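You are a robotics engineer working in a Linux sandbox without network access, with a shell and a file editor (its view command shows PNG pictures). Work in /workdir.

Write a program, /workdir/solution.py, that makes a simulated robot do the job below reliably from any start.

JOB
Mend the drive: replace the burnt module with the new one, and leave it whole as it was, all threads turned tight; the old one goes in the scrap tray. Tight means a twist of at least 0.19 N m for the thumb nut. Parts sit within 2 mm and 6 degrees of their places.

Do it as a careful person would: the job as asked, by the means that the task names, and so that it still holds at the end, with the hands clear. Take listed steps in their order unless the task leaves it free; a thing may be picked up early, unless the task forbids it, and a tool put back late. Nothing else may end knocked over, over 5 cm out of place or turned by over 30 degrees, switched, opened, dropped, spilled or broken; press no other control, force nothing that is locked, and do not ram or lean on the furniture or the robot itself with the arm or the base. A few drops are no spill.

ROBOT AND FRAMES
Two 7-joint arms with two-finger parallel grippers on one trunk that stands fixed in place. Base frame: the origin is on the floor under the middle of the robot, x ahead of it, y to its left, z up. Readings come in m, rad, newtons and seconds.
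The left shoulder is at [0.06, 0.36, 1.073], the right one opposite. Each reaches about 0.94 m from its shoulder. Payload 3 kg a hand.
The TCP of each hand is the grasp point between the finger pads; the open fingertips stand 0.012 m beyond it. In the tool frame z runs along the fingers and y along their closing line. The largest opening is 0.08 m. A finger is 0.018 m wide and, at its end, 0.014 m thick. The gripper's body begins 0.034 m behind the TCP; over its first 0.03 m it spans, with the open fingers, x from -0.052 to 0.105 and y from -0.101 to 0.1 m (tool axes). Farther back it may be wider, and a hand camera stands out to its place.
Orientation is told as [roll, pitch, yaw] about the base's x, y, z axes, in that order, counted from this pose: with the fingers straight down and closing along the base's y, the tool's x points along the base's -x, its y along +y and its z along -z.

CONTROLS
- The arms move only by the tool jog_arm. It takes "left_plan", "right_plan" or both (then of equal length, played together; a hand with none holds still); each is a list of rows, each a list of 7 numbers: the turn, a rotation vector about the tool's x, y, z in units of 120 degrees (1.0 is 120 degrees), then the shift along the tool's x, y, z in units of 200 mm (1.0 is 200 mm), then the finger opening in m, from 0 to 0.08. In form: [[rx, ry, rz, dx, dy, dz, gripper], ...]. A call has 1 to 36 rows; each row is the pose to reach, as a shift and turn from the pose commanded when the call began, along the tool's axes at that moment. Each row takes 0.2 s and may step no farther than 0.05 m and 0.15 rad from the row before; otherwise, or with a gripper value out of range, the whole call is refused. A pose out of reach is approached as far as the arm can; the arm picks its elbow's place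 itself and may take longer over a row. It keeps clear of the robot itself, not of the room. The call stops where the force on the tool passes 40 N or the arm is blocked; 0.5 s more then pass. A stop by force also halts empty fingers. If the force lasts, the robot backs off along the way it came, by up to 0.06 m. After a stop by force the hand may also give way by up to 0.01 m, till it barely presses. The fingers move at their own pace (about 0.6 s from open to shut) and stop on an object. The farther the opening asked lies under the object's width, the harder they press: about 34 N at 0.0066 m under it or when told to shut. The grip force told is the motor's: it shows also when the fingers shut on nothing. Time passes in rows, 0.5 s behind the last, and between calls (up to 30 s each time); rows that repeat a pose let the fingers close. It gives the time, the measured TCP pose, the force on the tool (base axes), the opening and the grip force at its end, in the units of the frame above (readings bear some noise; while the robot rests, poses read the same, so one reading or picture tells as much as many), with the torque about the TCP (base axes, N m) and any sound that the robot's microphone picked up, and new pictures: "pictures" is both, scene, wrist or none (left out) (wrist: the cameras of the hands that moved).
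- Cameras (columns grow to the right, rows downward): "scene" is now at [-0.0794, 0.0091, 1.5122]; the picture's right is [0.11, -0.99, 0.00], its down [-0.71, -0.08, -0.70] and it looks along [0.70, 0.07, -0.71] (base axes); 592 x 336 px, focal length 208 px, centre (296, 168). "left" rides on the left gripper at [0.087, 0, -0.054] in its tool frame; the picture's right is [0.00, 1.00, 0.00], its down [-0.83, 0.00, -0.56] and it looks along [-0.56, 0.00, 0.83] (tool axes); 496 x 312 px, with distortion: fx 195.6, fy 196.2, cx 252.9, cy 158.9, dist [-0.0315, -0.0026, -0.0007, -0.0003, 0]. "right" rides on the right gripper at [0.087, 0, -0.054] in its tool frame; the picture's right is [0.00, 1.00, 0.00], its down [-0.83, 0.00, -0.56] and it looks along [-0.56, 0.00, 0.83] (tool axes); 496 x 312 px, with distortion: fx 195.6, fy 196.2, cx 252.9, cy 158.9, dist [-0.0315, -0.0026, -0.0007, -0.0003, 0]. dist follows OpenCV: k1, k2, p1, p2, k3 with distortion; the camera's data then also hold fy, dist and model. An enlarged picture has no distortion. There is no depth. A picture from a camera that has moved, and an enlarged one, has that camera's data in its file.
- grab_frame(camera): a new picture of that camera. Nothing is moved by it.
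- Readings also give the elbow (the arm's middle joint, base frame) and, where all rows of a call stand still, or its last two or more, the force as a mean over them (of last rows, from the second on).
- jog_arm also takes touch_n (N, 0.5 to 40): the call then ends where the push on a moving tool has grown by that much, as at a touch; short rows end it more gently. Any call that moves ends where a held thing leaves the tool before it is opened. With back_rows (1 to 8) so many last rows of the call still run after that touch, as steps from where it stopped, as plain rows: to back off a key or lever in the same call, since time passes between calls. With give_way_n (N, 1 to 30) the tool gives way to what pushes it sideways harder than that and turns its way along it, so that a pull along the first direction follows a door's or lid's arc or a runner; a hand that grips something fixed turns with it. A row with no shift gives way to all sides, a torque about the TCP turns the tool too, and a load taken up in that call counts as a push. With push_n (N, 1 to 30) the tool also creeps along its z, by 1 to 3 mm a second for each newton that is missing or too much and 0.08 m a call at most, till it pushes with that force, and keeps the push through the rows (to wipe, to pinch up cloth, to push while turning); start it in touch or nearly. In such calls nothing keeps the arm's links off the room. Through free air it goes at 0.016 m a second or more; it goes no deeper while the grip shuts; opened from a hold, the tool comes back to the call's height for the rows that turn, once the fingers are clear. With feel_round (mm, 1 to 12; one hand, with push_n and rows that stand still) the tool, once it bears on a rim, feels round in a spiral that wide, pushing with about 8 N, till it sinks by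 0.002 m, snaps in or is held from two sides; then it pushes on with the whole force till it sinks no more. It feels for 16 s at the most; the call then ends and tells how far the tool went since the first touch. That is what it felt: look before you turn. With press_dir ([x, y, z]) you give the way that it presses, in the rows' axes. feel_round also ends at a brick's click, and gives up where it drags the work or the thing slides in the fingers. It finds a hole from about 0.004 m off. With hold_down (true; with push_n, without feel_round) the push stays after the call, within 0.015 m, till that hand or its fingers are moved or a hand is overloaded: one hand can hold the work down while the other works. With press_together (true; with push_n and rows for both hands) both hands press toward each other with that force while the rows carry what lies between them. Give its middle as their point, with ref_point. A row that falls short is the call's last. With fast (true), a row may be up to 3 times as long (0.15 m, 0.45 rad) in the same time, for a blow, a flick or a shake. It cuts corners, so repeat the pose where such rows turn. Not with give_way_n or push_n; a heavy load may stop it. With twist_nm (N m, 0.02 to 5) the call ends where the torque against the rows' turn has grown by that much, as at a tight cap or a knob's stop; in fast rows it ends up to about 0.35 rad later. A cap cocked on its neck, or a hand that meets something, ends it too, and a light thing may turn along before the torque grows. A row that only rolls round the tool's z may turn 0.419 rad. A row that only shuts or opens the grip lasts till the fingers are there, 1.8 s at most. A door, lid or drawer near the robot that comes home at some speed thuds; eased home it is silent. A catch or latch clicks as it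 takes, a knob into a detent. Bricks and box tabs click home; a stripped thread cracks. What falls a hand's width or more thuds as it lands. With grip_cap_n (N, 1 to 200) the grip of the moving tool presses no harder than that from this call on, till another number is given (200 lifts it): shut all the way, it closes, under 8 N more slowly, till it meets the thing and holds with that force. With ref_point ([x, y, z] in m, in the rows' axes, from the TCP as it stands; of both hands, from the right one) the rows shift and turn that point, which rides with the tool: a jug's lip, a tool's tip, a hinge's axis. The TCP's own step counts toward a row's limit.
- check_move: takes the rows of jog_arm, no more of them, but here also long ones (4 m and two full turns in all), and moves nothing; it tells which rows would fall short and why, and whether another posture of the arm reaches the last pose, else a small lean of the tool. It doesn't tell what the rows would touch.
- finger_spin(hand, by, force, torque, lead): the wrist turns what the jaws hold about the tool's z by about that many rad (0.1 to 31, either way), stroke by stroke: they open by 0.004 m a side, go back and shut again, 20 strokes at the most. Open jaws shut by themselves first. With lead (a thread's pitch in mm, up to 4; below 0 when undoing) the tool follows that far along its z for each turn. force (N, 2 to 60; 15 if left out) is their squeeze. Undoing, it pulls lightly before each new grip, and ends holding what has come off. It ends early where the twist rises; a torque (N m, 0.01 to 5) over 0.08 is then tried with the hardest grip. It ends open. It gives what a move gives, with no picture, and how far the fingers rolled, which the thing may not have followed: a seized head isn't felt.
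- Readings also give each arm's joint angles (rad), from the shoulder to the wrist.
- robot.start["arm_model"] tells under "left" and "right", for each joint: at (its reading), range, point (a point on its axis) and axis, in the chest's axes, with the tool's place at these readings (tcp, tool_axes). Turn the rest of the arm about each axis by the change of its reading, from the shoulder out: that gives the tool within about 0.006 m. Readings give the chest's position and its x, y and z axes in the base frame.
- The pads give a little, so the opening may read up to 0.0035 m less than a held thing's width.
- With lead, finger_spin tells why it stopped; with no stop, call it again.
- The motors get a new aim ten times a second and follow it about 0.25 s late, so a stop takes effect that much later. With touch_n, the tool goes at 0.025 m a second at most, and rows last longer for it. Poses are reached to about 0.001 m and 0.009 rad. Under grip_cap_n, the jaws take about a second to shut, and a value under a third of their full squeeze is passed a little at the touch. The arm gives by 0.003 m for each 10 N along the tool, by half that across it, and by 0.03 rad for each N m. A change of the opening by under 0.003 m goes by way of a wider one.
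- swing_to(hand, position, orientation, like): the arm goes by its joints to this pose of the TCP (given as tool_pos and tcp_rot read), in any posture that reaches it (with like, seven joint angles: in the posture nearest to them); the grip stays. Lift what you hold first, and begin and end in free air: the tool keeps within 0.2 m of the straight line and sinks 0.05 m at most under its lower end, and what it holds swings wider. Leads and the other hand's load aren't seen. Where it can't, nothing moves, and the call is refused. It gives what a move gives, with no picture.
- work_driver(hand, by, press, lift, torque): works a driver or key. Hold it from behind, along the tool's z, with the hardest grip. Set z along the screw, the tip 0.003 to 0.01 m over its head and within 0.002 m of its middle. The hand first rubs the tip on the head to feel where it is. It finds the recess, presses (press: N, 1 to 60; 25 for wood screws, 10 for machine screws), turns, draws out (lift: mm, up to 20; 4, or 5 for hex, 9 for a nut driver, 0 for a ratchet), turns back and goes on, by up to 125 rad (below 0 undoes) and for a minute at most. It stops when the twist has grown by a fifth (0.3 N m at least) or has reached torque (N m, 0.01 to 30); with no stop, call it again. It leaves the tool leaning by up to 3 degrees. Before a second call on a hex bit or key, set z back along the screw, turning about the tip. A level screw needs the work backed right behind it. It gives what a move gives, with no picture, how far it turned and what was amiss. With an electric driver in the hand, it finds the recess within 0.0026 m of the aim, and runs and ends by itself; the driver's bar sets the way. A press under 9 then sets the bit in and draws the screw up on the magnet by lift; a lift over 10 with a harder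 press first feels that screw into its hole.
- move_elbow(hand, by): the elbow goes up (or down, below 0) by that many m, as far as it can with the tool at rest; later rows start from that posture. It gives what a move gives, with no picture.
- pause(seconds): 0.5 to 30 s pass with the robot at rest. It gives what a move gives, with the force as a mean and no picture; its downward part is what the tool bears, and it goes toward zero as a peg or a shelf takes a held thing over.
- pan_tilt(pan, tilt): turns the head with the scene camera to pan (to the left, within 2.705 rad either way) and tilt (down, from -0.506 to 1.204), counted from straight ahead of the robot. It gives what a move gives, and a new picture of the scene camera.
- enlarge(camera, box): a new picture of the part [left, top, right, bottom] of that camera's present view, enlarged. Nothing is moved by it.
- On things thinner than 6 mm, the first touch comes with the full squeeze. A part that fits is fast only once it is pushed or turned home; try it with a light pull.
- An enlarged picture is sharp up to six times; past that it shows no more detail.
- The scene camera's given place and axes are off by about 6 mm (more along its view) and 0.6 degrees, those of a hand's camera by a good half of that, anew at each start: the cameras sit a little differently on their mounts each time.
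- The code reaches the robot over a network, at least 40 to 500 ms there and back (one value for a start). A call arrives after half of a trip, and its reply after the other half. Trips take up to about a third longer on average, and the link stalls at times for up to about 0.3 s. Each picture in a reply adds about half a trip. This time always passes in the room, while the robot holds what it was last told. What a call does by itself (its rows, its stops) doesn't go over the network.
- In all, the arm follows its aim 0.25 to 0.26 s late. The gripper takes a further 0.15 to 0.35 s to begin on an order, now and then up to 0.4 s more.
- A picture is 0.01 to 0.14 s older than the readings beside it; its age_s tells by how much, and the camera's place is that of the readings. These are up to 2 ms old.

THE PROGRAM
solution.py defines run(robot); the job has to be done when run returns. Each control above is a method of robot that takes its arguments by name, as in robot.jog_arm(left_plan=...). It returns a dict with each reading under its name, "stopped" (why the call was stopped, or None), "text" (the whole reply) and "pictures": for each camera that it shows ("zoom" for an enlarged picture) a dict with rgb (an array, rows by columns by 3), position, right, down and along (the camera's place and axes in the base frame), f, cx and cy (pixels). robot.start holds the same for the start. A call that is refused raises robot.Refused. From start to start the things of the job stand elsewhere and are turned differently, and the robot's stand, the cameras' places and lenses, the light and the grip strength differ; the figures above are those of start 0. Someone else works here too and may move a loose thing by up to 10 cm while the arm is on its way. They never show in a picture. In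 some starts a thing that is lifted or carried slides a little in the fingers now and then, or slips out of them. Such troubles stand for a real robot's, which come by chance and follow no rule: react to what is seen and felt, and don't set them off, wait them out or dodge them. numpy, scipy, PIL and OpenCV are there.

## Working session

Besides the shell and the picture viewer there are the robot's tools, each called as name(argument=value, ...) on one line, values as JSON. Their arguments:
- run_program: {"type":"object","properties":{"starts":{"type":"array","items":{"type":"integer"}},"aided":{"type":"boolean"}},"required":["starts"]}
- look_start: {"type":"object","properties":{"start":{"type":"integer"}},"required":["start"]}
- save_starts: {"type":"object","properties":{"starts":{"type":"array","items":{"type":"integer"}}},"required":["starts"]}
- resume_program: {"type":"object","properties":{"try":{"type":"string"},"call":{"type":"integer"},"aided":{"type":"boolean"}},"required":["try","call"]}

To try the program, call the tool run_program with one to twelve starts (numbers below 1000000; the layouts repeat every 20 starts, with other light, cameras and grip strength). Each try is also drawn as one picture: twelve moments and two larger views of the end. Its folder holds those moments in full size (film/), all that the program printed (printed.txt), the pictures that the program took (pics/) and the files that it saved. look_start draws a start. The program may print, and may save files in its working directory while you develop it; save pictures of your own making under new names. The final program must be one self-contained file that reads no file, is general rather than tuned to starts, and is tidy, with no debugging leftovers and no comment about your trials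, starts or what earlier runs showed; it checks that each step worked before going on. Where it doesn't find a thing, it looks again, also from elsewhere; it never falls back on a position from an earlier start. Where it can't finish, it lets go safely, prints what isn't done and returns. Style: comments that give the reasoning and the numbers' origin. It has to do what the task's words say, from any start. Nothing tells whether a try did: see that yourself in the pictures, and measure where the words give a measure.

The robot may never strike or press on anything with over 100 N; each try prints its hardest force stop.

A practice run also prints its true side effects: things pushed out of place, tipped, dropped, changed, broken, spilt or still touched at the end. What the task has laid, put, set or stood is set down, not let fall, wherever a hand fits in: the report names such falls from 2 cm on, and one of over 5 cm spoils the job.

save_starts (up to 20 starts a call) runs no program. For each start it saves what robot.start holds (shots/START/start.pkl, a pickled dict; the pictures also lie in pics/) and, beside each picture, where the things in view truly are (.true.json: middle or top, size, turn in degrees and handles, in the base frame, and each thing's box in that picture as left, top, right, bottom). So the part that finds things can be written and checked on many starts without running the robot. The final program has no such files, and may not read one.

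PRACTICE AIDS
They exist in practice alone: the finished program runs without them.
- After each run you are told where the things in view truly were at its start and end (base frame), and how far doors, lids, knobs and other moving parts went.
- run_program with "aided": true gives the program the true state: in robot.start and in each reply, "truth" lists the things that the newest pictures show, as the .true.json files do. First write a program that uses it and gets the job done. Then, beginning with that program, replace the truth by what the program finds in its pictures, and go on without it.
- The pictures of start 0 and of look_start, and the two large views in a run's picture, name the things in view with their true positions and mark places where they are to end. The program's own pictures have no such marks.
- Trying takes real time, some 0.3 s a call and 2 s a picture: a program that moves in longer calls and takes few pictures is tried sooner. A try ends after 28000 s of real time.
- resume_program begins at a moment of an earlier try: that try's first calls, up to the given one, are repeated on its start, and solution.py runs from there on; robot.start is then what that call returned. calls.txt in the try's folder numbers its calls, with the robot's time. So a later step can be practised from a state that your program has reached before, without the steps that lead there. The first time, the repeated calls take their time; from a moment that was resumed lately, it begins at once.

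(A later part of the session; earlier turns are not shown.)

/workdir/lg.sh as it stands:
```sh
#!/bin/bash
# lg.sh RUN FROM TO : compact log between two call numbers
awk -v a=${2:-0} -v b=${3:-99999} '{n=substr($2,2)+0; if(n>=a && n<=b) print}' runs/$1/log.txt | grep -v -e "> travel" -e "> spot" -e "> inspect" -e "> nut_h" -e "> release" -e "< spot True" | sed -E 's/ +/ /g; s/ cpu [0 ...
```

run_program(starts=[100,101,102,104,107,109,112,113,114,116,117,118])

```text
start 100: the program ran to its end; ended at 806 s after 450 calls; force stops 0; side effects: none; picture: runs/040_start100/film.png
truly, at the start (base frame, m): motor drive middle [0.812, 0.095, 0.787], turned -140.0 degrees; new module middle [0.564, -0.011, 0.755], turned -38.0 degrees; drive heat sink middle [0.812, 0.094, 0.786], turned -140.0 degrees; drive fan middle [0.812, 0.094, 0.805], turned -140.0 degrees; finger guard middle [0.812, 0.095, 0.818], turned -140.0 degrees; thumb nut middle [0.84, 0.118, 0.83], turned -140.0 degrees; thumb nut middle [0.785, 0.071, 0.83], turned -140.0 degrees; scrap tray top [0.672, -0.05, 0.744], turned -135.0 degrees; spares plate middle [0.564, -0.011, 0.744], turned -128.0 degrees; scrap tray middle [0.672, -0.05, 0.752], turned -135.0 degrees
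truly, at the end (base frame, m): motor drive middle [0.79, 0.106, 0.787], turned -139.0 degrees; new module middle [0.789, 0.106, 0.767], turned -139.0 degrees; drive heat sink middle [0.79, 0.106, 0.786], turned -139.0 degrees; drive fan middle [0.79, 0.106, 0.805], turned -139.0 degrees; finger guard middle [0.79, 0.106, 0.818], turned -139.0 degrees; thumb nut middle [0.817, 0.13, 0.83], turned 83.0 degrees; thumb nut middle [0.762, 0.083, 0.83], turned 147.0 degrees; burnt module middle [0.672, -0.05, 0.751], turned -135.0 degrees; scrap tray top [0.672, -0.05, 0.744], turned -135.0 degrees; spares plate middle [0.564, -0.011, 0.744], turned -128.0 degrees; scrap tray middle [0.672, -0.05, 0.752], turned -135.0 degrees
The drive is mended, both nuts are tight and the burnt module lies in the scrap tray.

start 101: the program ran to its end; ended at 791 s after 427 calls; force stops 0; side effects: none; picture: runs/040_start101/film.png
truly, at the start (base frame, m): motor drive middle [0.649, 0.241, 0.787], turned -163.0 degrees; new module middle [0.38, 0.078, 0.755], turned -38.0 degrees; drive heat sink middle [0.649, 0.241, 0.786], turned -163.0 degrees; drive fan middle [0.649, 0.241, 0.805], turned -163.0 degrees; finger guard middle [0.649, 0.241, 0.818], turned -163.0 degrees; thumb nut middle [0.683, 0.251, 0.83], turned -163.0 degrees; thumb nut middle [0.615, 0.23, 0.83], turned -163.0 degrees; scrap tray top [0.617, 0.023, 0.744], turned -25.0 degrees; spares plate middle [0.38, 0.078, 0.744], turned -128.0 degrees; scrap tray middle [0.617, 0.023, 0.752], turned -25.0 degrees
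truly, at the end (base frame, m): motor drive middle [0.645, 0.247, 0.787], turned -165.0 degrees; new module middle [0.646, 0.247, 0.767], turned -165.0 degrees; drive heat sink middle [0.646, 0.247, 0.786], turned -166.0 degrees; drive fan middle [0.646, 0.247, 0.805], turned -165.0 degrees; finger guard middle [0.645, 0.247, 0.818], turned -165.0 degrees; thumb nut middle [0.68, 0.256, 0.83], turned -140.0 degrees; thumb nut middle [0.611, 0.238, 0.83], turned 61.0 degrees; burnt module middle [0.617, 0.023, 0.751], turned 155.0 degrees; scrap tray top [0.617, 0.023, 0.744], turned -25.0 degrees; spares plate middle [0.38, 0.078, 0.744], turned -128.0 degrees; scrap tray middle [0.617, 0.023, 0.752], turned -25.0 degrees
The drive is mended, both nuts are tight and the burnt module lies in the scrap tray.

start 102: the program ran to its end; ended at 878 s after 502 calls; force stops 0; side effects: none; picture: runs/040_start102/film.png
truly, at the start (base frame, m): motor drive middle [0.66, 0.193, 0.787], turned -119.0 degrees; new module middle [0.415, 0.03, 0.755], turned -27.0 degrees; drive heat sink middle [0.66, 0.193, 0.786], turned -119.0 degrees; drive fan middle [0.66, 0.193, 0.805], turned -119.0 degrees; finger guard middle [0.66, 0.193, 0.818], turned -119.0 degrees; thumb nut middle [0.677, 0.225, 0.83], turned -119.0 degrees; thumb nut middle [0.643, 0.162, 0.83], turned -119.0 degrees; scrap tray top [0.53, -0.05, 0.744], turned -135.0 degrees; scrap tray middle [0.53, -0.05, 0.752], turned -135.0 degrees; spares plate middle [0.415, 0.03, 0.744], turned -117.0 degrees; motor drive leaflet middle [0.814, -0.012, 0.873], turned -136.0 degrees
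truly, at the end (base frame, m): motor drive middle [0.659, 0.193, 0.787], turned -118.0 degrees; drive heat sink middle [0.659, 0.193, 0.786], turned -118.0 degrees; drive fan middle [0.659, 0.193, 0.805], turned -118.0 degrees; finger guard middle [0.659, 0.193, 0.818], turned -118.0 degrees; thumb nut middle [0.676, 0.225, 0.83], turned -124.0 degrees; thumb nut middle [0.642, 0.162, 0.83], turned -126.0 degrees; burnt module middle [0.532, -0.051, 0.751], turned -135.0 degrees; scrap tray top [0.53, -0.05, 0.744], turned -135.0 degrees; spares plate middle [0.415, 0.03, 0.744], turned -117.0 degrees; scrap tray middle [0.53, -0.05, 0.752], turned -135.0 degrees
Trying again, as the second nut slipped out of the fingers.
Trying again, as the second nut slipped out of the fingers.
The drive is mended, both nuts are tight and the burnt module lies in the scrap tray.

start 104: the program ran to its end; ended at 933 s after 455 calls; force stops 1, the hardest at 40 N; side effects: none; picture: runs/040_start104/film.png
truly, at the start (base frame, m): motor drive middle [0.663, 0.245, 0.787], turned -129.0 degrees; new module middle [0.35, 0.107, 0.755], turned -57.0 degrees; drive heat sink middle [0.663, 0.245, 0.786], turned -129.0 degrees; drive fan middle [0.663, 0.245, 0.805], turned -129.0 degrees; finger guard middle [0.663, 0.245, 0.818], turned -129.0 degrees; thumb nut middle [0.686, 0.273, 0.83], turned -129.0 degrees; thumb nut middle [0.64, 0.217, 0.83], turned -129.0 degrees; scrap tray top [0.575, -0.011, 0.744], turned -77.0 degrees; spares plate middle [0.35, 0.107, 0.744], turned -147.0 degrees; scrap tray middle [0.575, -0.011, 0.752], turned -77.0 degrees
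truly, at the end (base frame, m): motor drive middle [0.659, 0.246, 0.787], turned -130.0 degrees; new module middle [0.659, 0.245, 0.767], turned -130.0 degrees; drive heat sink middle [0.66, 0.246, 0.786], turned -130.0 degrees; drive fan middle [0.66, 0.246, 0.805], turned -130.0 degrees; finger guard middle [0.66, 0.245, 0.818], turned -130.0 degrees; thumb nut middle [0.886, 0.347, 0.752], turned 10.0 degrees; thumb nut middle [0.636, 0.218, 0.83], turned 114.0 degrees; burnt module middle [0.574, -0.01, 0.751], turned -76.0 degrees; scrap tray top [0.575, -0.011, 0.744], turned -77.0 degrees; placer nozzle middle [0.87, 0.448, 0.769], turned -138.0 degrees; mini reel middle [0.918, 0.36, 0.793], turned -138.0 degrees; mini reel middle [0.943, 0.383, 0.793], turned -137.0 degrees; placer nozzle middle [0.907, 0.484, 0.769], turned -137.0 degrees; reel stand middle [0.934, 0.418, 0.751], turned -137.0 degrees; mini reel middle [0.968, 0.406, 0.793], turned -137.0 degrees
Trying again, as the new module slipped out of the fingers.
Trying again, as the second nut slipped out of the fingers.
Trying again, as something is in the way under the second nut.
Trying again, as the second nut slipped out of the fingers.
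Trying again, as the arm was stopped: stopped in row 9 (left hand): the force on the tool passed its limit at 40 N (the readings are from after the stop); the commanded pose is now the measured one.
Trying again, as the fingers met something on the way to the second nut.
Trying again, as the arm was stopped: stopped in row 2 (left hand): the arm was blocked; the commanded pose is now the measured one.
Trying again, as the arm was stopped: stopped in row 10 (left hand): the arm was blocked (forearm on something outside); the commanded pose is now the measured one.
Stopped, as the fingers met something on the way to the second nut. Not done: screw the second nut on; tighten the second nut; tighten the first nut; slide the drive back; check the drive

start 107: the program ran to its end; ended at 923 s after 457 calls; force stops 0; side effects: none; picture: runs/040_start107/film.png
truly, at the start (base frame, m): motor drive middle [0.641, 0.216, 0.787], turned -133.0 degrees; new module middle [0.394, 0.021, 0.755], turned -50.0 degrees; drive heat sink middle [0.641, 0.216, 0.786], turned -133.0 degrees; drive fan middle [0.641, 0.216, 0.805], turned -133.0 degrees; finger guard middle [0.641, 0.216, 0.818], turned -133.0 degrees; thumb nut middle [0.665, 0.242, 0.83], turned -133.0 degrees; thumb nut middle [0.616, 0.19, 0.83], turned -133.0 degrees; scrap tray top [0.527, -0.084, 0.744], turned -148.0 degrees; scrap tray middle [0.527, -0.084, 0.752], turned -148.0 degrees; spares plate middle [0.394, 0.021, 0.744], turned -140.0 degrees; motor drive leaflet middle [0.808, -0.059, 0.873], turned -134.0 degrees
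truly, at the end (base frame, m): motor drive middle [0.639, 0.217, 0.787], turned -135.0 degrees; new module middle [0.64, 0.218, 0.767], turned -135.0 degrees; drive heat sink middle [0.64, 0.217, 0.786], turned -135.0 degrees; drive fan middle [0.64, 0.217, 0.805], turned -135.0 degrees; finger guard middle [0.64, 0.217, 0.818], turned -135.0 degrees; thumb nut middle [0.665, 0.243, 0.83], turned -6.0 degrees; thumb nut middle [0.614, 0.192, 0.83], turned 52.0 degrees; burnt module middle [0.528, -0.083, 0.751], turned -148.0 degrees; scrap tray top [0.527, -0.084, 0.744], turned -148.0 degrees; spares plate middle [0.394, 0.021, 0.744], turned -139.0 degrees
Trying again, as the new module slipped out of the fingers.
The drive is mended, both nuts are tight and the burnt module lies in the scrap tray.

start 109: the program ran to its end; ended at 761 s after 410 calls; force stops 0; side effects: none; picture: runs/040_start109/film.png
truly, at the start (base frame, m): motor drive middle [0.703, 0.079, 0.787], turned -150.0 degrees; new module middle [0.437, -0.018, 0.755], turned -57.0 degrees; drive heat sink middle [0.703, 0.079, 0.786], turned -150.0 degrees; drive fan middle [0.703, 0.079, 0.805], turned -150.0 degrees; finger guard middle [0.703, 0.079, 0.818], turned -150.0 degrees; thumb nut middle [0.734, 0.097, 0.83], turned -150.0 degrees; thumb nut middle [0.672, 0.06, 0.83], turned -150.0 degrees; scrap tray top [0.546, -0.086, 0.744], turned 171.0 degrees; motor drive leaflet middle [0.747, -0.146, 0.873], turned -135.0 degrees; scrap tray middle [0.546, -0.086, 0.752], turned 171.0 degrees; spares plate middle [0.437, -0.018, 0.744], turned -147.0 degrees
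truly, at the end (base frame, m): motor drive middle [0.702, 0.076, 0.787], turned -147.0 degrees; new module middle [0.702, 0.076, 0.767], turned -147.0 degrees; drive heat sink middle [0.702, 0.076, 0.786], turned -147.0 degrees; drive fan middle [0.703, 0.076, 0.805], turned -147.0 degrees; finger guard middle [0.703, 0.076, 0.818], turned -147.0 degrees; thumb nut middle [0.732, 0.096, 0.83], turned -5.0 degrees; thumb nut middle [0.672, 0.057, 0.83], turned -172.0 degrees; burnt module middle [0.546, -0.087, 0.751], turned 171.0 degrees; scrap tray top [0.546, -0.086, 0.744], turned 171.0 degrees; spares plate middle [0.437, -0.018, 0.744], turned -147.0 degrees; scrap tray middle [0.546, -0.086, 0.752], turned 171.0 degrees
The drive is mended, both nuts are tight and the burnt module lies in the scrap tray.

start 112: the program ran to its end; ended at 1044 s after 583 calls; force stops 0; side effects: none; picture: runs/040_start112/film.png
truly, at the start (base frame, m): motor drive middle [0.743, 0.097, 0.787], turned -120.0 degrees; new module middle [0.44, -0.056, 0.755], turned -47.0 degrees; drive heat sink middle [0.743, 0.097, 0.786], turned -120.0 degrees; drive fan middle [0.743, 0.097, 0.805], turned -120.0 degrees; finger guard middle [0.743, 0.097, 0.818], turned -120.0 degrees; thumb nut middle [0.761, 0.128, 0.83], turned -120.0 degrees; thumb nut middle [0.725, 0.066, 0.83], turned -120.0 degrees; scrap tray top [0.53, -0.191, 0.744], turned -135.0 degrees; scrap tray middle [0.53, -0.191, 0.752], turned -135.0 degrees; motor drive leaflet middle [0.807, -0.182, 0.873], turned -134.0 degrees; spares plate middle [0.44, -0.056, 0.744], turned -137.0 degrees; placer nozzle middle [0.868, 0.3, 0.769], turned -135.0 degrees
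truly, at the end (base frame, m): motor drive middle [0.742, 0.098, 0.787], turned -120.0 degrees; new module middle [0.742, 0.098, 0.767], turned -120.0 degrees; drive heat sink middle [0.742, 0.098, 0.786], turned -120.0 degrees; drive fan middle [0.742, 0.098, 0.805], turned -120.0 degrees; finger guard middle [0.742, 0.098, 0.818], turned -120.0 degrees; thumb nut middle [0.76, 0.129, 0.83], turned 88.0 degrees; thumb nut middle [0.724, 0.067, 0.83], turned -129.0 degrees; burnt module middle [0.53, -0.191, 0.751], turned -135.0 degrees; scrap tray top [0.53, -0.191, 0.744], turned -135.0 degrees; placer nozzle middle [0.868, 0.3, 0.769], turned -135.0 degrees; spares plate middle [0.44, -0.056, 0.744], turned -137.0 degrees; mini reel middle [0.919, 0.214, 0.793], turned -135.0 degrees
Trying again, as the drive was moved.
Trying again, as the drive was moved.
Trying again, as the drive was moved.
Trying again, as the drive was moved.
Trying again, as the drive was moved.
The drive is mended, both nuts are tight and the burnt module lies in the scrap tray.

start 113: the program ran to its end; ended at 791 s after 474 calls; force stops 0; side effects: none; picture: runs/040_start113/film.png
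truly, at the start (base frame, m): motor drive middle [0.637, 0.193, 0.787], turned -87.0 degrees; new module middle [0.416, -0.018, 0.755], turned -36.0 degrees; drive heat sink middle [0.637, 0.193, 0.786], turned -87.0 degrees; drive fan middle [0.637, 0.193, 0.805], turned -87.0 degrees; finger guard middle [0.637, 0.193, 0.818], turned -87.0 degrees; thumb nut middle [0.635, 0.229, 0.83], turned -87.0 degrees; thumb nut middle [0.639, 0.157, 0.83], turned -87.0 degrees; scrap tray top [0.53, -0.12, 0.744], turned -135.0 degrees; spares plate middle [0.416, -0.018, 0.744], turned -126.0 degrees; scrap tray middle [0.53, -0.12, 0.752], turned -135.0 degrees
truly, at the end (base frame, m): motor drive middle [0.63, 0.194, 0.787], turned -89.0 degrees; new module middle [0.631, 0.195, 0.767], turned -88.0 degrees; drive heat sink middle [0.631, 0.194, 0.786], turned -89.0 degrees; drive fan middle [0.63, 0.195, 0.805], turned -89.0 degrees; finger guard middle [0.63, 0.194, 0.818], turned -89.0 degrees; thumb nut middle [0.63, 0.23, 0.83], turned 45.0 degrees; thumb nut middle [0.631, 0.158, 0.83], turned -129.0 degrees; burnt module middle [0.531, -0.12, 0.751], turned 45.0 degrees; scrap tray top [0.53, -0.12, 0.744], turned -135.0 degrees; spares plate middle [0.416, -0.018, 0.744], turned -126.0 degrees
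The drive is mended, both nuts are tight and the burnt module lies in the scrap tray.

start 114: the program ran to its end; ended at 814 s after 438 calls; force stops 0; side effects: none; picture: runs/040_start114/film.png
truly, at the start (base frame, m): motor drive middle [0.765, 0.197, 0.787], turned -125.0 degrees; new module middle [0.482, 0.013, 0.755], turned -54.0 degrees; drive heat sink middle [0.765, 0.197, 0.786], turned -125.0 degrees; drive fan middle [0.765, 0.197, 0.805], turned -125.0 degrees; finger guard middle [0.765, 0.197, 0.818], turned -125.0 degrees; thumb nut middle [0.786, 0.227, 0.83], turned -125.0 degrees; thumb nut middle [0.745, 0.168, 0.83], turned -125.0 degrees; scrap tray top [0.677, -0.028, 0.744], turned -63.0 degrees; spares plate middle [0.482, 0.013, 0.744], turned -144.0 degrees; scrap tray middle [0.677, -0.028, 0.752], turned -63.0 degrees; motor drive leaflet middle [0.86, -0.12, 0.873], turned -136.0 degrees
truly, at the end (base frame, m): motor drive middle [0.761, 0.2, 0.787], turned -123.0 degrees; new module middle [0.761, 0.199, 0.767], turned -123.0 degrees; drive heat sink middle [0.761, 0.2, 0.786], turned -123.0 degrees; drive fan middle [0.761, 0.199, 0.805], turned -123.0 degrees; finger guard middle [0.761, 0.2, 0.818], turned -123.0 degrees; thumb nut middle [0.781, 0.23, 0.83], turned 9.0 degrees; thumb nut middle [0.741, 0.169, 0.83], turned 109.0 degrees; burnt module middle [0.677, -0.029, 0.751], turned -138.0 degrees; scrap tray top [0.677, -0.028, 0.744], turned -63.0 degrees; spares plate middle [0.481, 0.013, 0.744], turned -144.0 degrees; scrap tray middle [0.677, -0.028, 0.752], turned -63.0 degrees
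Trying again, as the burnt module slipped out of the fingers.
The drive is mended, both nuts are tight and the burnt module lies in the scrap tray.

start 116: the program ran to its end; ended at 740 s after 420 calls; force stops 0; side effects: none; picture: runs/040_start116/film.png
truly, at the start (base frame, m): motor drive middle [0.691, 0.11, 0.787], turned -145.0 degrees; new module middle [0.382, 0.084, 0.755], turned -56.0 degrees; drive heat sink middle [0.691, 0.109, 0.786], turned -145.0 degrees; drive fan middle [0.691, 0.109, 0.805], turned -145.0 degrees; finger guard middle [0.691, 0.11, 0.818], turned -145.0 degrees; thumb nut middle [0.72, 0.13, 0.83], turned -145.0 degrees; thumb nut middle [0.661, 0.089, 0.83], turned -145.0 degrees; burnt module middle [0.691, 0.109, 0.767], turned -145.0 degrees; scrap tray top [0.497, 0.192, 0.744], turned -52.0 degrees; scrap tray middle [0.497, 0.192, 0.752], turned -52.0 degrees; spares plate middle [0.382, 0.084, 0.744], turned -146.0 degrees; motor drive leaflet middle [0.798, -0.049, 0.873], turned -135.0 degrees
truly, at the end (base frame, m): motor drive middle [0.685, 0.111, 0.787], turned -145.0 degrees; new module middle [0.685, 0.111, 0.767], turned -145.0 degrees; drive heat sink middle [0.686, 0.11, 0.786], turned -145.0 degrees; drive fan middle [0.686, 0.11, 0.805], turned -145.0 degrees; finger guard middle [0.686, 0.11, 0.818], turned -145.0 degrees; thumb nut middle [0.715, 0.131, 0.83], turned -17.0 degrees; thumb nut middle [0.656, 0.09, 0.83], turned 35.0 degrees; burnt module middle [0.496, 0.195, 0.751], turned 130.0 degrees; scrap tray top [0.497, 0.192, 0.744], turned -52.0 degrees; scrap tray middle [0.497, 0.192, 0.752], turned -52.0 degrees; spares plate middle [0.382, 0.084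, 0.744], turned -146.0 degrees; motor drive leaflet middle [0.798, -0.049, 0.873], turned -135.0 degrees
The drive is mended, both nuts are tight and the burnt module lies in the scrap tray.

start 117: the program ran to its end; ended at 768 s after 446 calls; force stops 0; side effects: none; picture: runs/040_start117/film.png
truly, at the start (base frame, m): motor drive middle [0.681, 0.119, 0.787], turned -80.0 degrees; new module middle [0.448, -0.036, 0.755], turned -42.0 degrees; drive heat sink middle [0.681, 0.119, 0.786], turned -80.0 degrees; drive fan middle [0.681, 0.119, 0.805], turned -80.0 degrees; finger guard middle [0.681, 0.119, 0.818], turned -80.0 degrees; thumb nut middle [0.675, 0.154, 0.83], turned -80.0 degrees; thumb nut middle [0.687, 0.083, 0.83], turned -80.0 degrees; scrap tray top [0.636, -0.156, 0.744], turned -135.0 degrees; scrap tray middle [0.636, -0.156, 0.752], turned -135.0 degrees; spares plate middle [0.448, -0.036, 0.744], turned -132.0 degrees
truly, at the end (base frame, m): motor drive middle [0.675, 0.119, 0.787], turned -82.0 degrees; drive heat sink middle [0.675, 0.119, 0.786], turned -82.0 degrees; drive fan middle [0.675, 0.12, 0.805], turned -82.0 degrees; finger guard middle [0.675, 0.119, 0.818], turned -82.0 degrees; thumb nut middle [0.67, 0.155, 0.83], turned 44.0 degrees; thumb nut middle [0.68, 0.084, 0.83], turned -84.0 degrees; burnt module middle [0.638, -0.153, 0.751], turned -137.0 degrees; scrap tray top [0.636, -0.156, 0.744], turned -135.0 degrees; spares plate middle [0.448, -0.036, 0.744], turned -132.0 degrees
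The drive is mended, both nuts are tight and the burnt module lies in the scrap tray.

start 118: the program ran to its end; ended at 728 s after 408 calls; force stops 0; side effects: none; picture: runs/040_start118/film.png
truly, at the start (base frame, m): motor drive middle [0.681, 0.115, 0.787], turned -172.0 degrees; new module middle [0.545, 0.027, 0.755], turned -48.0 degrees; drive heat sink middle [0.681, 0.115, 0.786], turned -172.0 degrees; drive fan middle [0.681, 0.115, 0.805], turned -172.0 degrees; finger guard middle [0.681, 0.115, 0.818], turned -172.0 degrees; thumb nut middle [0.717, 0.12, 0.83], turned -172.0 degrees; thumb nut middle [0.645, 0.11, 0.83], turned -172.0 degrees; scrap tray top [0.53, -0.12, 0.744], turned -135.0 degrees; motor drive leaflet middle [0.785, -0.111, 0.873], turned -136.0 degrees; scrap tray middle [0.53, -0.12, 0.752], turned -135.0 degrees; spares plate middle [0.545, 0.027, 0.744], turned -138.0 degrees; placer nozzle middle [0.868, 0.371, 0.769], turned -135.0 degrees; mini reel middle [0.919, 0.285, 0.793], turned -135.0 degrees; mini reel middle [0.943, 0.309, 0.793], turned -135.0 degrees; placer nozzle middle [0.904, 0.408, 0.769], turned -135.0 degrees; reel stand middle [0.933, 0.343, 0.751], turned -135.0 degrees
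truly, at the end (base frame, m): motor drive middle [0.676, 0.117, 0.787], turned -170.0 degrees; new module middle [0.676, 0.118, 0.767], turned -171.0 degrees; drive heat sink middle [0.676, 0.117, 0.786], turned -171.0 degrees; drive fan middle [0.676, 0.118, 0.805], turned -171.0 degrees; finger guard middle [0.676, 0.118, 0.818], turned -171.0 degrees; thumb nut middle [0.712, 0.123, 0.83], turned 133.0 degrees; thumb nut middle [0.641, 0.111, 0.83], turned 143.0 degrees; burnt module middle [0.529, -0.12, 0.751], turned -136.0 degrees; scrap tray top [0.53, -0.12, 0.744], turned -135.0 degrees; spares plate middle [0.545, 0.027, 0.744], turned -138.0 degrees
The drive is mended, both nuts are tight and the burnt module lies in the scrap tray.
```

```bash
cd /workdir; grep -n "TROUBLE" runs/040_start104/log.txt | cut -c1-200; echo; grep -n "TROUBLE" runs/040_start112/log.txt | cut -c1-200; ls runs/040_start104 | grep state
```

```text
325: 367.3 #170     !! TROUBLE the new module slipped out of the fingers
687: 659.0 #347       !! TROUBLE the second nut slipped out of the fingers
744: 717.5 #369           !! TROUBLE something is in the way under the second nut
812: 780.0 #395             !! TROUBLE the second nut slipped out of the fingers
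851: 817.9 #407           !! TROUBLE the arm was stopped: stopped in row 9 (left hand): the force on the tool passed its limit at 40 N (the readings are from after the stop); the commanded pose is now
873: 834.0 #416         !! TROUBLE the fingers met something on the way to the second nut
912: 870.5 #429         !! TROUBLE the arm was stopped: stopped in row 2 (left hand): the arm was blocked; the commanded pose is now the measured one
952: 910.3 #443           !! TROUBLE the arm was stopped: stopped in row 10 (left hand): the arm was blocked (forearm on something outside); the commanded pose is now the measured one
974: 927.5 #452         !! TROUBLE the fingers met something on the way to the second nut

408: 424.6 #197     !! TROUBLE the drive was moved
485: 480.4 #232     !! TROUBLE the drive was moved
559: 532.0 #264     !! TROUBLE the drive was moved
633: 585.1 #296     !! TROUBLE the drive was moved
709: 641.3 #330     !! TROUBLE the drive was moved
state_104.pkl
state_12.pkl
state_122.pkl
state_138.pkl
state_159.pkl
state_209.pkl
state_233.pkl
state_258.pkl
state_280.pkl
state_332.pkl
state_50.pkl
state_88.pkl
```

View /workdir/runs/040_start104/film.png

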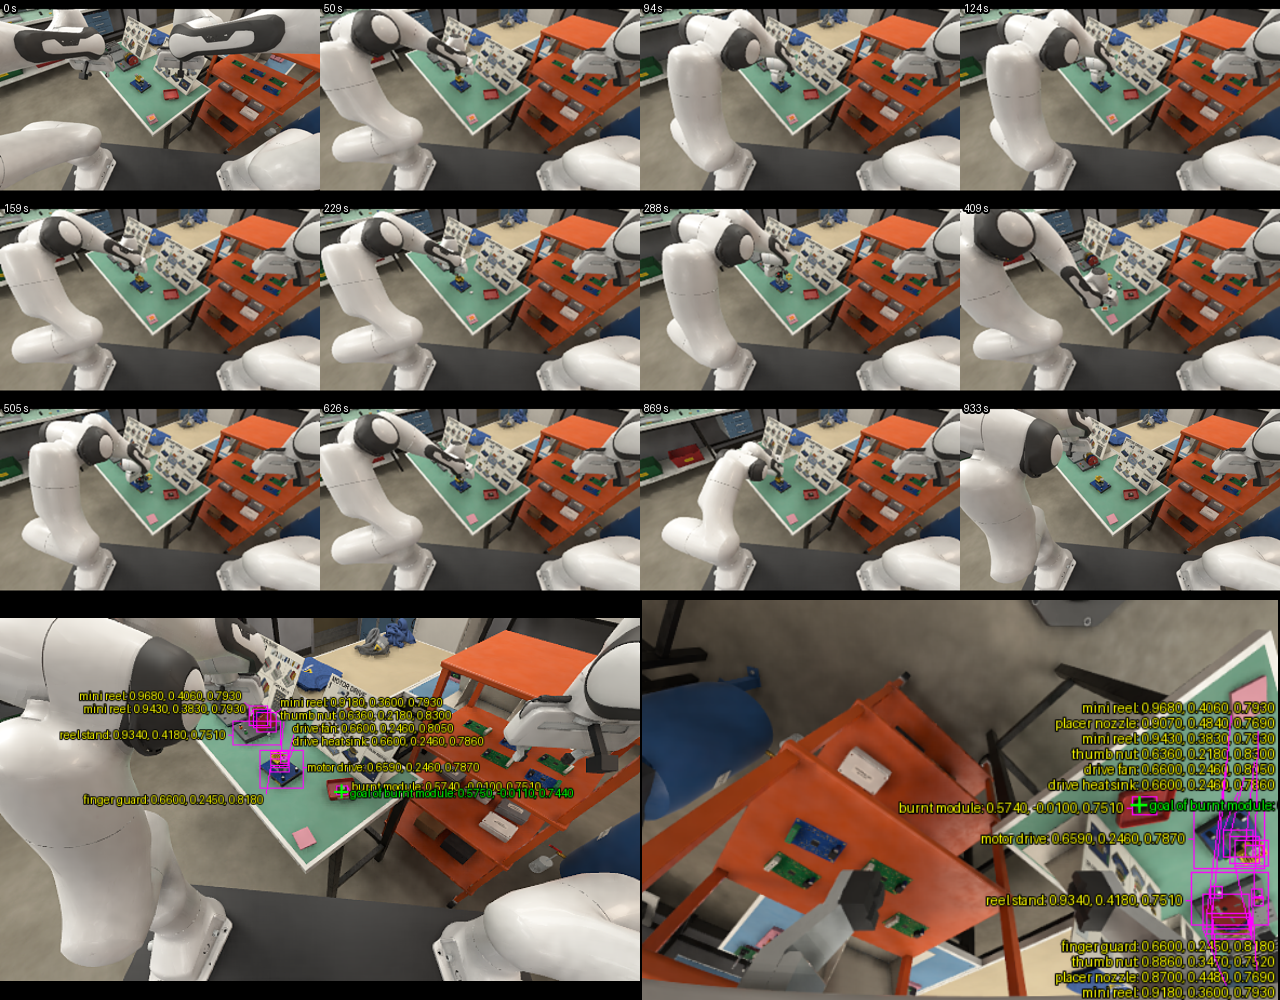

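```bash
cd /workdir; ./lg.sh 040_start104 333 408 | cut -c1-175
```

```text
643.3 #333 jog n9 rz-0.48 d [-174.4 -3.8 34.] g80.0 -> [763.7 338.1 804.9] j7 1.21 gap 80.0 F [0.0, 0.7, 0.3] Tz -0.01 
643.3 #334 match m107_334_second_nut 0.72 n85 e4.8 (762.1 341.3 740.0 y72.8 t0.0)
643.3 #334 > take second nut
645.2 #335 jog n2 rz0.00 d [-2.6 2.4 21.] g38.5 -> [760.1 342.1 785.8] j7 1.20 gap 38.4 F [-0.4, 0.6, 1.1] Tz 0.03 
646.2 #336 jog n2 rz-0.00 d [0.3 -2.2 11.8] g38.5 -> [762.6 341.1 773.1] j7 1.19 gap 38.4 F [0.2, -0.1, -0.2] Tz -0.03 
647.1 #337 jog n1 rz-0.00 d [0. 0.5 -0.9] g38.5 -> [762.4 342. 774.2] j7 1.19 gap 38.4 F [0.2, 0.7, -0.7] Tz 0.04 
648.0 #338 jog n1 rz-0.00 d [0.8 0.1 0.2] g38.5 -> [762.5 340.8 774.3] j7 1.21 gap 38.4 F [0.2, -0.4, -0.6] Tz -0.04 
649.6 #339 jog n5 rz0.01 d [-0.3 0.5 18.3] g38.5 {'touch_n': 10} -> [761. 341. 755.5] j7 1.20 gap 38.4 F [-0.4, -0.2, -0.2] Tz -0.01 
650.5 #340 jog n1 rz-0.00 d [-0.6 -1. -0.5] g38.5 -> [761.8 342.8 755.5] j7 1.19 gap 38.4 F [-0.3, -0.2, 0.4] Tz 0.0 
651.3 #341 jog n1 rz-0.00 d [1.4 -0.7 -0.5] g38.5 -> [762.8 340.3 756.9] j7 1.19 gap 38.4 F [-1.1, 0.6, 0.3] Tz 0.02 
652.2 #342 jog n1 rz-0.00 d [-0.7 1. 0.9] g38.5 -> [761.8 341.7 755.1] j7 1.19 gap 38.4 F [-0.6, -0.7, 0.4] Tz -0.01 
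653.4 #343 jog n1 rz0.00 d [0. 0. 0.] g20.5 -> [761.9 341.9 755.2] j7 1.20 gap 23.7 F [-0.2, 0.5, 0.7] Tz 0.02 
654.5 #344 jog n1 rz0.00 d [0. 0. 0.] g0.0 -> [761.9 341.8 755.1] j7 1.20 gap 23.7 F [-0.4, 0.2, -0.1] Tz 0.01 
654.5 #344 > lift
655.9 #345 jog n4 rz-0.00 d [-0.1 -0.1 -17.] g0.0 {'touch_n': 8} -> [761.4 341.7 772.6] j7 1.20 gap 23.7 F [-0.1, 0.4, -0.6] Tz 0.02 
655.9 #346 match m108_346_second_nut 0.67 n78 e4.2 (761.4 342.2 756.9 y72.7 t1.0)
655.9 #346 < held True second nut tool off grip [0.3 -0.2 0.2] [0. 0.6 -0.] 
659.0 #347 jog n9 rz-0.13 d [88. 54.1 -93.2] g0.0 -> [685.6 274.2 863.3] j7 1.44 gap 0.0 F [0.0, 1.0, 0.5] Tz 0.0 STOP stopped in row 9 (left hand): the held thing left the to
659.0 #347 !! TROUBLE the second nut slipped out of the fingers
659.0 #347 PRINT Trying again, as the second nut slipped out of the fingers.
659.0 #347 > recover
660.3 #348 jog n1 rz0.00 d [0. 0. 0.] g35.0 -> [685.5 274.1 863.2] j7 1.44 gap 35.0 F [0.0, 0.2, -0.2] Tz -0.03 
661.7 #349 jog n4 rz0.00 d [0.1 0. -30.] g35.0 -> [685.3 273.9 892.5] j7 1.45 gap 35.0 F [-0.5, -0.3, 1.0] Tz -0.02 
661.7 #349 > screw_on second nut
661.7 #349 > start_nut second nut
661.7 #349 > pick second nut
661.7 #349 > seek second nut
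666.2 #350 jog n19 rz2.10 d [-15.9 25.8 -47.5] g35.0 -> [662. 294.2 940.7] j7 -0.56 gap 35.0 F [-0.8, -0.4, -0.8] Tz 0.02 
666.2 #351 match m109_351_drive 0.69 n1176 e16.8 (659.2 245.6 740.0 y-130.6 t0.0)
666.2 #351 match m110_351_second_nut 0.69 n93 e4.8 (783.4 361.6 755.0 y180.0 t180.0)
666.2 #351 match m111_351_second_nut 0.29 n61 e0.7 (1006.1 494.6 740.0 y-0.0 t0.0)
666.2 #351 match m112_351_second_nut 0.31 n55 e0.8 (958.6 309.6 753.0 y-105.1 t90.0)
666.2 #351 match m113_351_second_nut 0.27 n67 e0.6 (833.0 435.5 753.0 y-130.9 t90.0)
666.2 #351 match m114_351_second_nut 0.28 n39 e0.5 (1046.4 60.1 740.0 y0.0 t0.0)
666.2 #352 match m115_352_second_nut 0.41 n42 e1.4 (677.0 270.7 803.4 y80.8 t8.0)
666.2 #352 match m116_352_second_nut 0.69 n128 e5.6 (783.7 361.6 755.0 y180.0 t180.0)
666.2 #352 match m117_352_second_nut 0.28 n74 e0.7 (948.4 315.4 753.0 y-8.4 t90.0)
666.2 #352 match m118_352_second_nut 0.17 n85 e-0.3 (904.3 365.7 753.0 y-139.5 t90.0)
666.2 #352 match m119_352_second_nut 0.15 n42 e-0.3 (871.8 387.5 753.0 y-131.4 t90.0)
666.2 #352 match m120_352_second_nut 0.21 n68 e0.0 (664.6 -32.5 740.0 y0.0 t0.0)
666.2 #352 > confirm second nut
677.8 #353 jog n18 rz-1.98 d [-49.9 129.4 136.2] g80.0 -> [784.3 361.3 805.9] j7 1.16 gap 80.0 F [0.3, 0.5, 0.5] Tz 0.01 
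682.5 #355 jog n19 rz2.10 d [0.2 0.4 1.1] g80.0 -> [783.4 362.1 803.9] j7 -0.73 gap 80.0 F [0.5, 0.2, -0.1] Tz 0.0 
687.2 #357 jog n19 rz2.10 d [-0.6 -0. -1.3] g80.0 -> [783.8 360.6 805.4] j7 -2.64 gap 80.0 F [-0.1, -0.4, -1.1] Tz -0.02 
687.2 #358 match m121_358_second_nut 0.66 n365 e8.8 (783.9 361.4 755.1 y74.9 t179.6)
687.2 #358 < confirm True (783.9 361.4 755.1 y84.9 t179.6) 
687.2 #358 > loose_grip second nut
687.2 #358 < loose (783.9 361.4 757.8 y-5.1 t150.0) lean 30 w 24.5 rest 1.20
687.2 #358 > take second nut
701.2 #359 jog n25 rz-2.73 d [0.9 -0.7 21.3] g38.5 -> [783.8 361.8 783.6] j7 -0.45 gap 38.9 F [-0.5, 0.5, -0.4] Tz -0.02 
702.1 #360 jog n1 rz0.00 d [-0.4 -0.4 -0.4] g38.5 -> [784.1 360.7 783.8] j7 -0.45 gap 38.9 F [-0.9, -0.1, -1.0] Tz 0.03 
703.1 #361 jog n1 rz0.00 d [5. 0.7 8.2] g38.5 -> [784.4 362.2 775.] j7 -0.44 gap 38.9 F [-0.7, 0.4, 0.9] Tz -0.01 
703.9 #362 jog n1 rz-0.00 d [0.8 -0.8 0.5] g38.5 -> [783.4 361.2 774.3] j7 -0.45 gap 38.9 F [-0.5, 0.0, 0.6] Tz 0.04 
705.6 #363 jog n5 rz0.00 d [7.8 0.3 14.5] g38.5 {'touch_n': 10} -> [783.5 361. 758.1] j7 -0.45 gap 38.9 F [0.1, -0.2, 0.3] Tz -0.01 
706.8 #364 jog n1 rz0.00 d [0. 0. 0.] g0.0 -> [783.5 361. 758.] j7 -0.45 gap 24.3 F [-0.6, 0.3, 0.5] Tz -0.04 
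706.8 #364 > lift
708.3 #365 jog n4 rz-0.00 d [-8.5 -0.1 -14.7] g0.0 {'touch_n': 8} -> [785. 360.7 774.7] j7 -0.44 gap 24.3 F [0.1, -1.0, -1.6] Tz 0.03 
708.3 #366 match m122_366_second_nut 0.68 n90 e4.6 (787.7 360.9 772.2 y84.9 t178.3)
708.3 #366 < held True second nut tool off grip [-2.8 -0.1 19.1] [-0. 151.7 -0.] 
708.3 #366 > park
714.7 #367 jog n25 rz0.84 d [44.9 46.8 -27.9] g0.0 -> [734.7 411.9 784.1] j7 -0.81 gap 24.3 F [0.6, 1.4, -0.3] Tz 0.0 
714.7 #368 match m123_368_second_nut 0.61 n91 e3.9 (733.1 413.5 778.8 y40.9 t101.0)
714.7 #368 < held True second nut tool off grip [-4.8 -0.1 19.3] [-0.000e+00 1.517e+02 -1.000e-01] 
714.7 #368 > set_down
717.5 #369 jog n14 rz0.01 d [-21.6 1.7 16.9] g0.0 {'touch_n': 5} -> [734.1 412.4 771.5] j7 -0.81 gap 24.3 F [0.2, 0.2, -0.3] Tz 0.01 
717.5 #369 !! TROUBLE something is in the way under the second nut
717.5 #369 PRINT Trying again, as something is in the way under the second nut.
717.5 #369 > recover
717.5 #369 > park
720.6 #370 jog n11 rz0.50 d [-55.6 3. -79.9] g0.0 -> [799.6 340.6 778.6] j7 -1.10 gap 24.3 F [0.1, 0.1, -0.3] Tz -0.01 
720.6 #371 match m124_371_second_nut 0.65 n87 e4.2 (799.2 342.7 773.6 y-6.0 t100.1)
720.6 #371 < held True second nut tool off grip [-4.2 0.1 19.3] [-0.000e+00 1.515e+02 -1.000e-01] 
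720.6 #371 > set_down
724.3 #372 jog n12 rz-0.00 d [-17.3 0.3 13.8] g0.0 {'touch_n': 5} -> [799.8 340.3 758.9] j7 -1.09 gap 24.3 F [2.1, 2.5, -1.9] Tz 0.12 TOUCH12ged by as muc 
725.9 #373 jog n1 rz0.00 d [0. 0. 0.] g35.3 -> [800. 340.4 759.5] j7 -1.09 gap 35.8 F [4.2, 1.2, -0.2] Tz 0.13 
727.3 #374 jog n4 rz-0.00 d [22.9 -0.4 -18.4] g35.3 -> [798.4 339.8 790.2] j7 -1.09 gap 35.8 F [0.1, -0.7, -0.4] Tz -0.04 
727.3 #374 > screw_on second nut
727.3 #374 > start_nut second nut
727.3 #374 > pick second nut
727.3 #374 > seek second nut
730.6 #375 jog n13 rz-0.99 d [127.6 -24.4 -80.6] g35.3 -> [774.3 358.4 939.9] j7 -0.68 gap 35.8 F [0.7, -0.1, 0.2] Tz 0.01 
730.6 #376 match m125_376_drive 0.71 n1462 e19.6 (658.2 245.4 740.0 y-130.1 t0.0)
730.6 #376 match m126_376_second_nut 0.24 n54 e0.3 (644.6 -80.9 753.0 y123.5 t90.0)
730.6 #376 match m127_376_second_nut 0.28 n61 e0.7 (1012.4 494.5 740.0 y-0.0 t0.0)
730.6 #376 match m128_376_second_nut 0.33 n74 e1.2 (835.3 434.7 753.0 y-44.9 t90.0)
730.6 #376 match m129_376_second_nut 0.38 n51 e1.3 (954.6 317.2 753.0 y-44.3 t90.0)
730.6 #376 match m130_376_second_nut 0.38 n81 e1.7 (623.5 300.6 773.0 y50.4 t90.0)
730.6 #377 match m131_377_second_nut 0.56 n86 e3.3 (804.3 340.7 751.1 y170.8 t89.0)
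730.6 #377 match m132_377_second_nut 0.24 n69 e0.4 (903.8 367.0 753.0 y-139.4 t90.0)
730.6 #377 match m133_377_second_nut 0.23 n90 e0.3 (834.8 427.6 753.0 y134.9 t90.0)
730.6 #377 match m134_377_second_nut 0.17 n87 e-0.3 (862.3 392.9 753.0 y-147.9 t90.0)
730.6 #377 match m135_377_second_nut 0.53 n87 e3.1 (803.6 341.1 753.0 y82.9 t90.0)
730.6 #377 match m136_377_second_nut 0.22 n110 e0.2 (716.1 296.7 770.3 y-29.2 t90.0)
730.6 #377 > confirm second nut
741.7 #378 jog n17 rz-1.86 d [-31.7 8.8 125.5] g80.0 -> [807.6 349.7 813.5] j7 1.05 gap 79.9 F [-0.4, -0.3, 0.6] Tz 0.02 
746.4 #380 jog n19 rz2.10 d [1.9 1.6 -0.8] g80.0 -> [803.6 347.8 813.2] j7 -0.91 gap 79.9 F [0.3, -0.5, -0.3] Tz -0.01 
751.1 #382 jog n19 rz2.10 d [-0.8 1.7 -1.] g80.0 -> [805.8 347. 815.] j7 -2.81 gap 79.9 F [-0.6, -0.6, 0.3] Tz -0.02 
751.1 #383 match m137_383_second_nut 0.67 n283 e7.9 (804.1 340.6 751.5 y81.9 t90.0)
751.1 #383 < confirm True (804.1 340.6 751.5 y-90.7 t90.0) 
751.1 #383 > loose_grip second nut
751.1 #383 < loose (805.1 348.1 757.5 y172.1 t180.0) lean 0 w 15.0 rest 1.00
751.1 #383 > take second nut
760.7 #384 jog n4 rz0.35 d [-0. -0.8 21.5] g29.0 -> [807. 347.6 793.6] j7 -3.14 gap 29.6 F [-0.9, 0.8, -0.4] Tz 0.01 
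761.7 #385 jog n2 rz-0.00 d [-2. -0.2 10.1] g29.0 -> [803.3 348.8 782.4] j7 -3.14 gap 29.6 F [-0.1, 0.6, -0.4] Tz -0.01 
762.6 #386 jog n1 rz-0.00 d [1.9 0.5 -1.1] g29.0 -> [805.6 347.7 784.] j7 -3.13 gap 29.6 F [0.0, 0.1, -0.3] Tz 0.01 
763.4 #387 jog n1 rz0.01 d [-0.5 -0.3 0.5] g29.0 -> [805.4 348.8 783.8] j7 -3.14 gap 29.6 F [0.6, -0.3, -0.5] Tz -0.03 
765.5 #388 jog n7 rz-0.00 d [-0. 0.7 26.3] g29.0 {'touch_n': 10} -> [804.6 348. 757.4] j7 -3.13 gap 29.6 F [0.6, -0.2, -0.4] Tz 0.01 
766.8 #389 jog n1 rz0.00 d [0. 0. 0.] g0.0 -> [804.5 348.1 757.4] j7 -3.13 gap 15.1 F [-0.2, -0.1, 0.2] Tz -0.02 
766.8 #389 > lift
768.2 #390 jog n4 rz0.00 d [0. 0. -17.] g0.0 {'touch_n': 8} -> [805.5 348.5 774.] j7 -3.13 gap 15.1 F [-0.5, 0.1, -0.9] Tz 0.0 
768.2 #391 match m138_391_second_nut 0.67 n72 e4.0 (805.4 340.4 768.1 y-97.4 t90.0)
768.2 #391 < held True second nut tool off grip [-2.4 5.3 8.1] [89.8 6.5 6.5] 
768.2 #391 > park
770.6 #392 jog n5 rz0.00 d [5.1 17.2 -2.6] g0.0 -> [807.3 330. 777.4] j7 -3.07 gap 15.1 F [-0.5, 0.3, -1.7] Tz 0.0 
770.6 #393 match m139_393_second_nut 0.65 n69 e3.8 (809.3 321.8 773.8 y-97.7 t89.9)
770.6 #393 < held True second nut tool off grip [-1.9 4.4 8.] [89.2 -13.2 -13.1] 
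770.6 #393 > set_down
776.9 #394 jog n26 rz-2.83 d [4.1 -0.6 -16.1] g0.0 -> [810.1 330.4 793.4] j7 -0.70 gap 15.1 F [0.5, -0.5, -0.2] Tz 0.01 
780.0 #395 jog n23 rz-2.23 d [5.2 0.4 21.] g0.0 -> [809.8 330.2 792.9] j7 0.56 gap 0.0 F [0.6, -0.5, 0.1] Tz 0.04 STOP stopped in row 13 (left hand): the held thing left the t
780.0 #395 !! TROUBLE the second nut slipped out of the fingers
780.0 #395 PRINT Trying again, as the second nut slipped out of the fingers.
780.0 #395 > recover
781.3 #396 jog n1 rz0.00 d [0. 0. 0.] g35.0 -> [809.9 331.9 793.2] j7 0.56 gap 34.8 F [0.1, 0.3, 0.0] Tz -0.04 
782.7 #397 jog n4 rz-0.00 d [-11.1 0.1 -27.9] g35.0 -> [809.4 331.2 822.5] j7 0.56 gap 34.8 F [0.2, 0.2, -0.5] Tz 0.0 
782.7 #397 > screw_on second nut
782.7 #397 > start_nut second nut
782.7 #397 > pick second nut
782.7 #397 > seek second nut
786.0 #398 jog n13 rz1.26 d [-34. 35.8 -113.] g35.0 -> [779.4 353.6 939.7] j7 -0.73 gap 34.8 F [-0.2, -0.5, 0.1] Tz 0.0 
786.0 #399 match m140_399_drive 0.71 n1452 e19.4 (658.3 245.1 740.0 y-130.1 t0.0)
786.0 #399 match m141_399_second_nut 0.25 n47 e0.3 (644.4 -84.8 753.0 y52.9 t90.0)
786.0 #399 match m142_399_second_nut 0.35 n98 e1.5 (902.4 462.0 846.6 y-2.4 t90.0)
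786.0 #399 match m143_399_second_nut 0.41 n81 e1.9 (639.8 286.7 773.0 y139.2 t90.0)
786.0 #399 match m144_399_second_nut 0.35 n78 e1.3 (835.6 434.5 753.0 y-132.5 t90.0)
786.0 #399 match m145_399_second_nut 0.38 n54 e1.3 (955.3 316.5 753.0 y-135.6 t90.0)
786.0 #400 match m146_400_second_nut 0.00 n107 e-2.1 (810.1 344.9 782.3 y129.2 t89.8)
786.0 #400 match m147_400_second_nut 0.22 n91 e0.2 (842.3 434.6 753.0 y-131.6 t90.0)
786.0 #400 match m148_400_second_nut 0.27 n87 e0.7 (929.1 341.6 753.0 y-53.3 t90.0)
786.0 #400 match m149_400_second_nut 0.55 n99 e3.5 (884.9 354.5 753.0 y-80.5 t90.0)
786.0 #400 match m150_400_second_nut 0.36 n82 e1.5 (724.4 267.1 770.3 y152.8 t90.0)
786.0 #400 match m151_400_second_nut 0.24 n54 e0.3 (678.2 279.5 773.0 y178.2 t90.0)
786.0 #400 > confirm second nut
797.5 #401 jog n17 rz-1.87 d [-53.4 28.8 123.8] g80.0 -> [839.5 346.4 818.2] j7 1.07 gap 80.0 F [-0.7, 0.4, -0.4] Tz -0.02 
802.4 #403 jog n20 rz2.10 d [-1.2 -0.1 -31.4] g80.0 -> [840.6 347.7 849.3] j7 -0.92 gap 80.0 F [-0.9, -0.6, 0.8] Tz 0.0 
807.7 #405 jog n22 rz2.10 d [0.8 0.1 17.] g80.0 -> [840.5 348.2 831.2] j7 -2.89 gap 80.0 F [-0.6, -0.1, -0.3] Tz -0.02 
807.7 #406 match m152_406_second_nut 0.48 n273 e4.6 (885.0 354.6 752.3 y100.2 t90.3)
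807.7 #406 < confirm True (885.0 354.6 752.3 y100.2 t90.3) 
807.7 #406 > loose_grip second nut
807.7 #406 < loose (882.7 346.6 757.1 y-170.0 t140.0) lean -40 w 15.0 rest 1.00
807.7 #406 > take second nut
817.9 #407 jog n9 rz0.04 d [41.5 10.6 36.9] g29.0 -> [882.1 345.7 800.6] j7 -2.68 gap 29.2 F [0.1, -0.8, -0.1] Tz -0.02 STOP stopped in row 9 (left hand): the force on the too
817.9 #407 !! TROUBLE the arm was stopped: stopped in row 9 (left hand): the force on the tool passed its limit at 40 N (the readings are from after the stop); the commanded p
817.9 #407 PRINT Trying again, as the arm was stopped: stopped in row 9 (left hand): the force on the tool passed its limit at 40 N (the readings are from after the stop); the
817.9 #407 > recover
819.0 #408 jog n1 rz0.00 d [0. 0. 0.] g39.2 -> [881.8 345.4 800.5] j7 -2.68 gap 39.4 F [-0.4, -0.9, -0.4] Tz 0.03 
```

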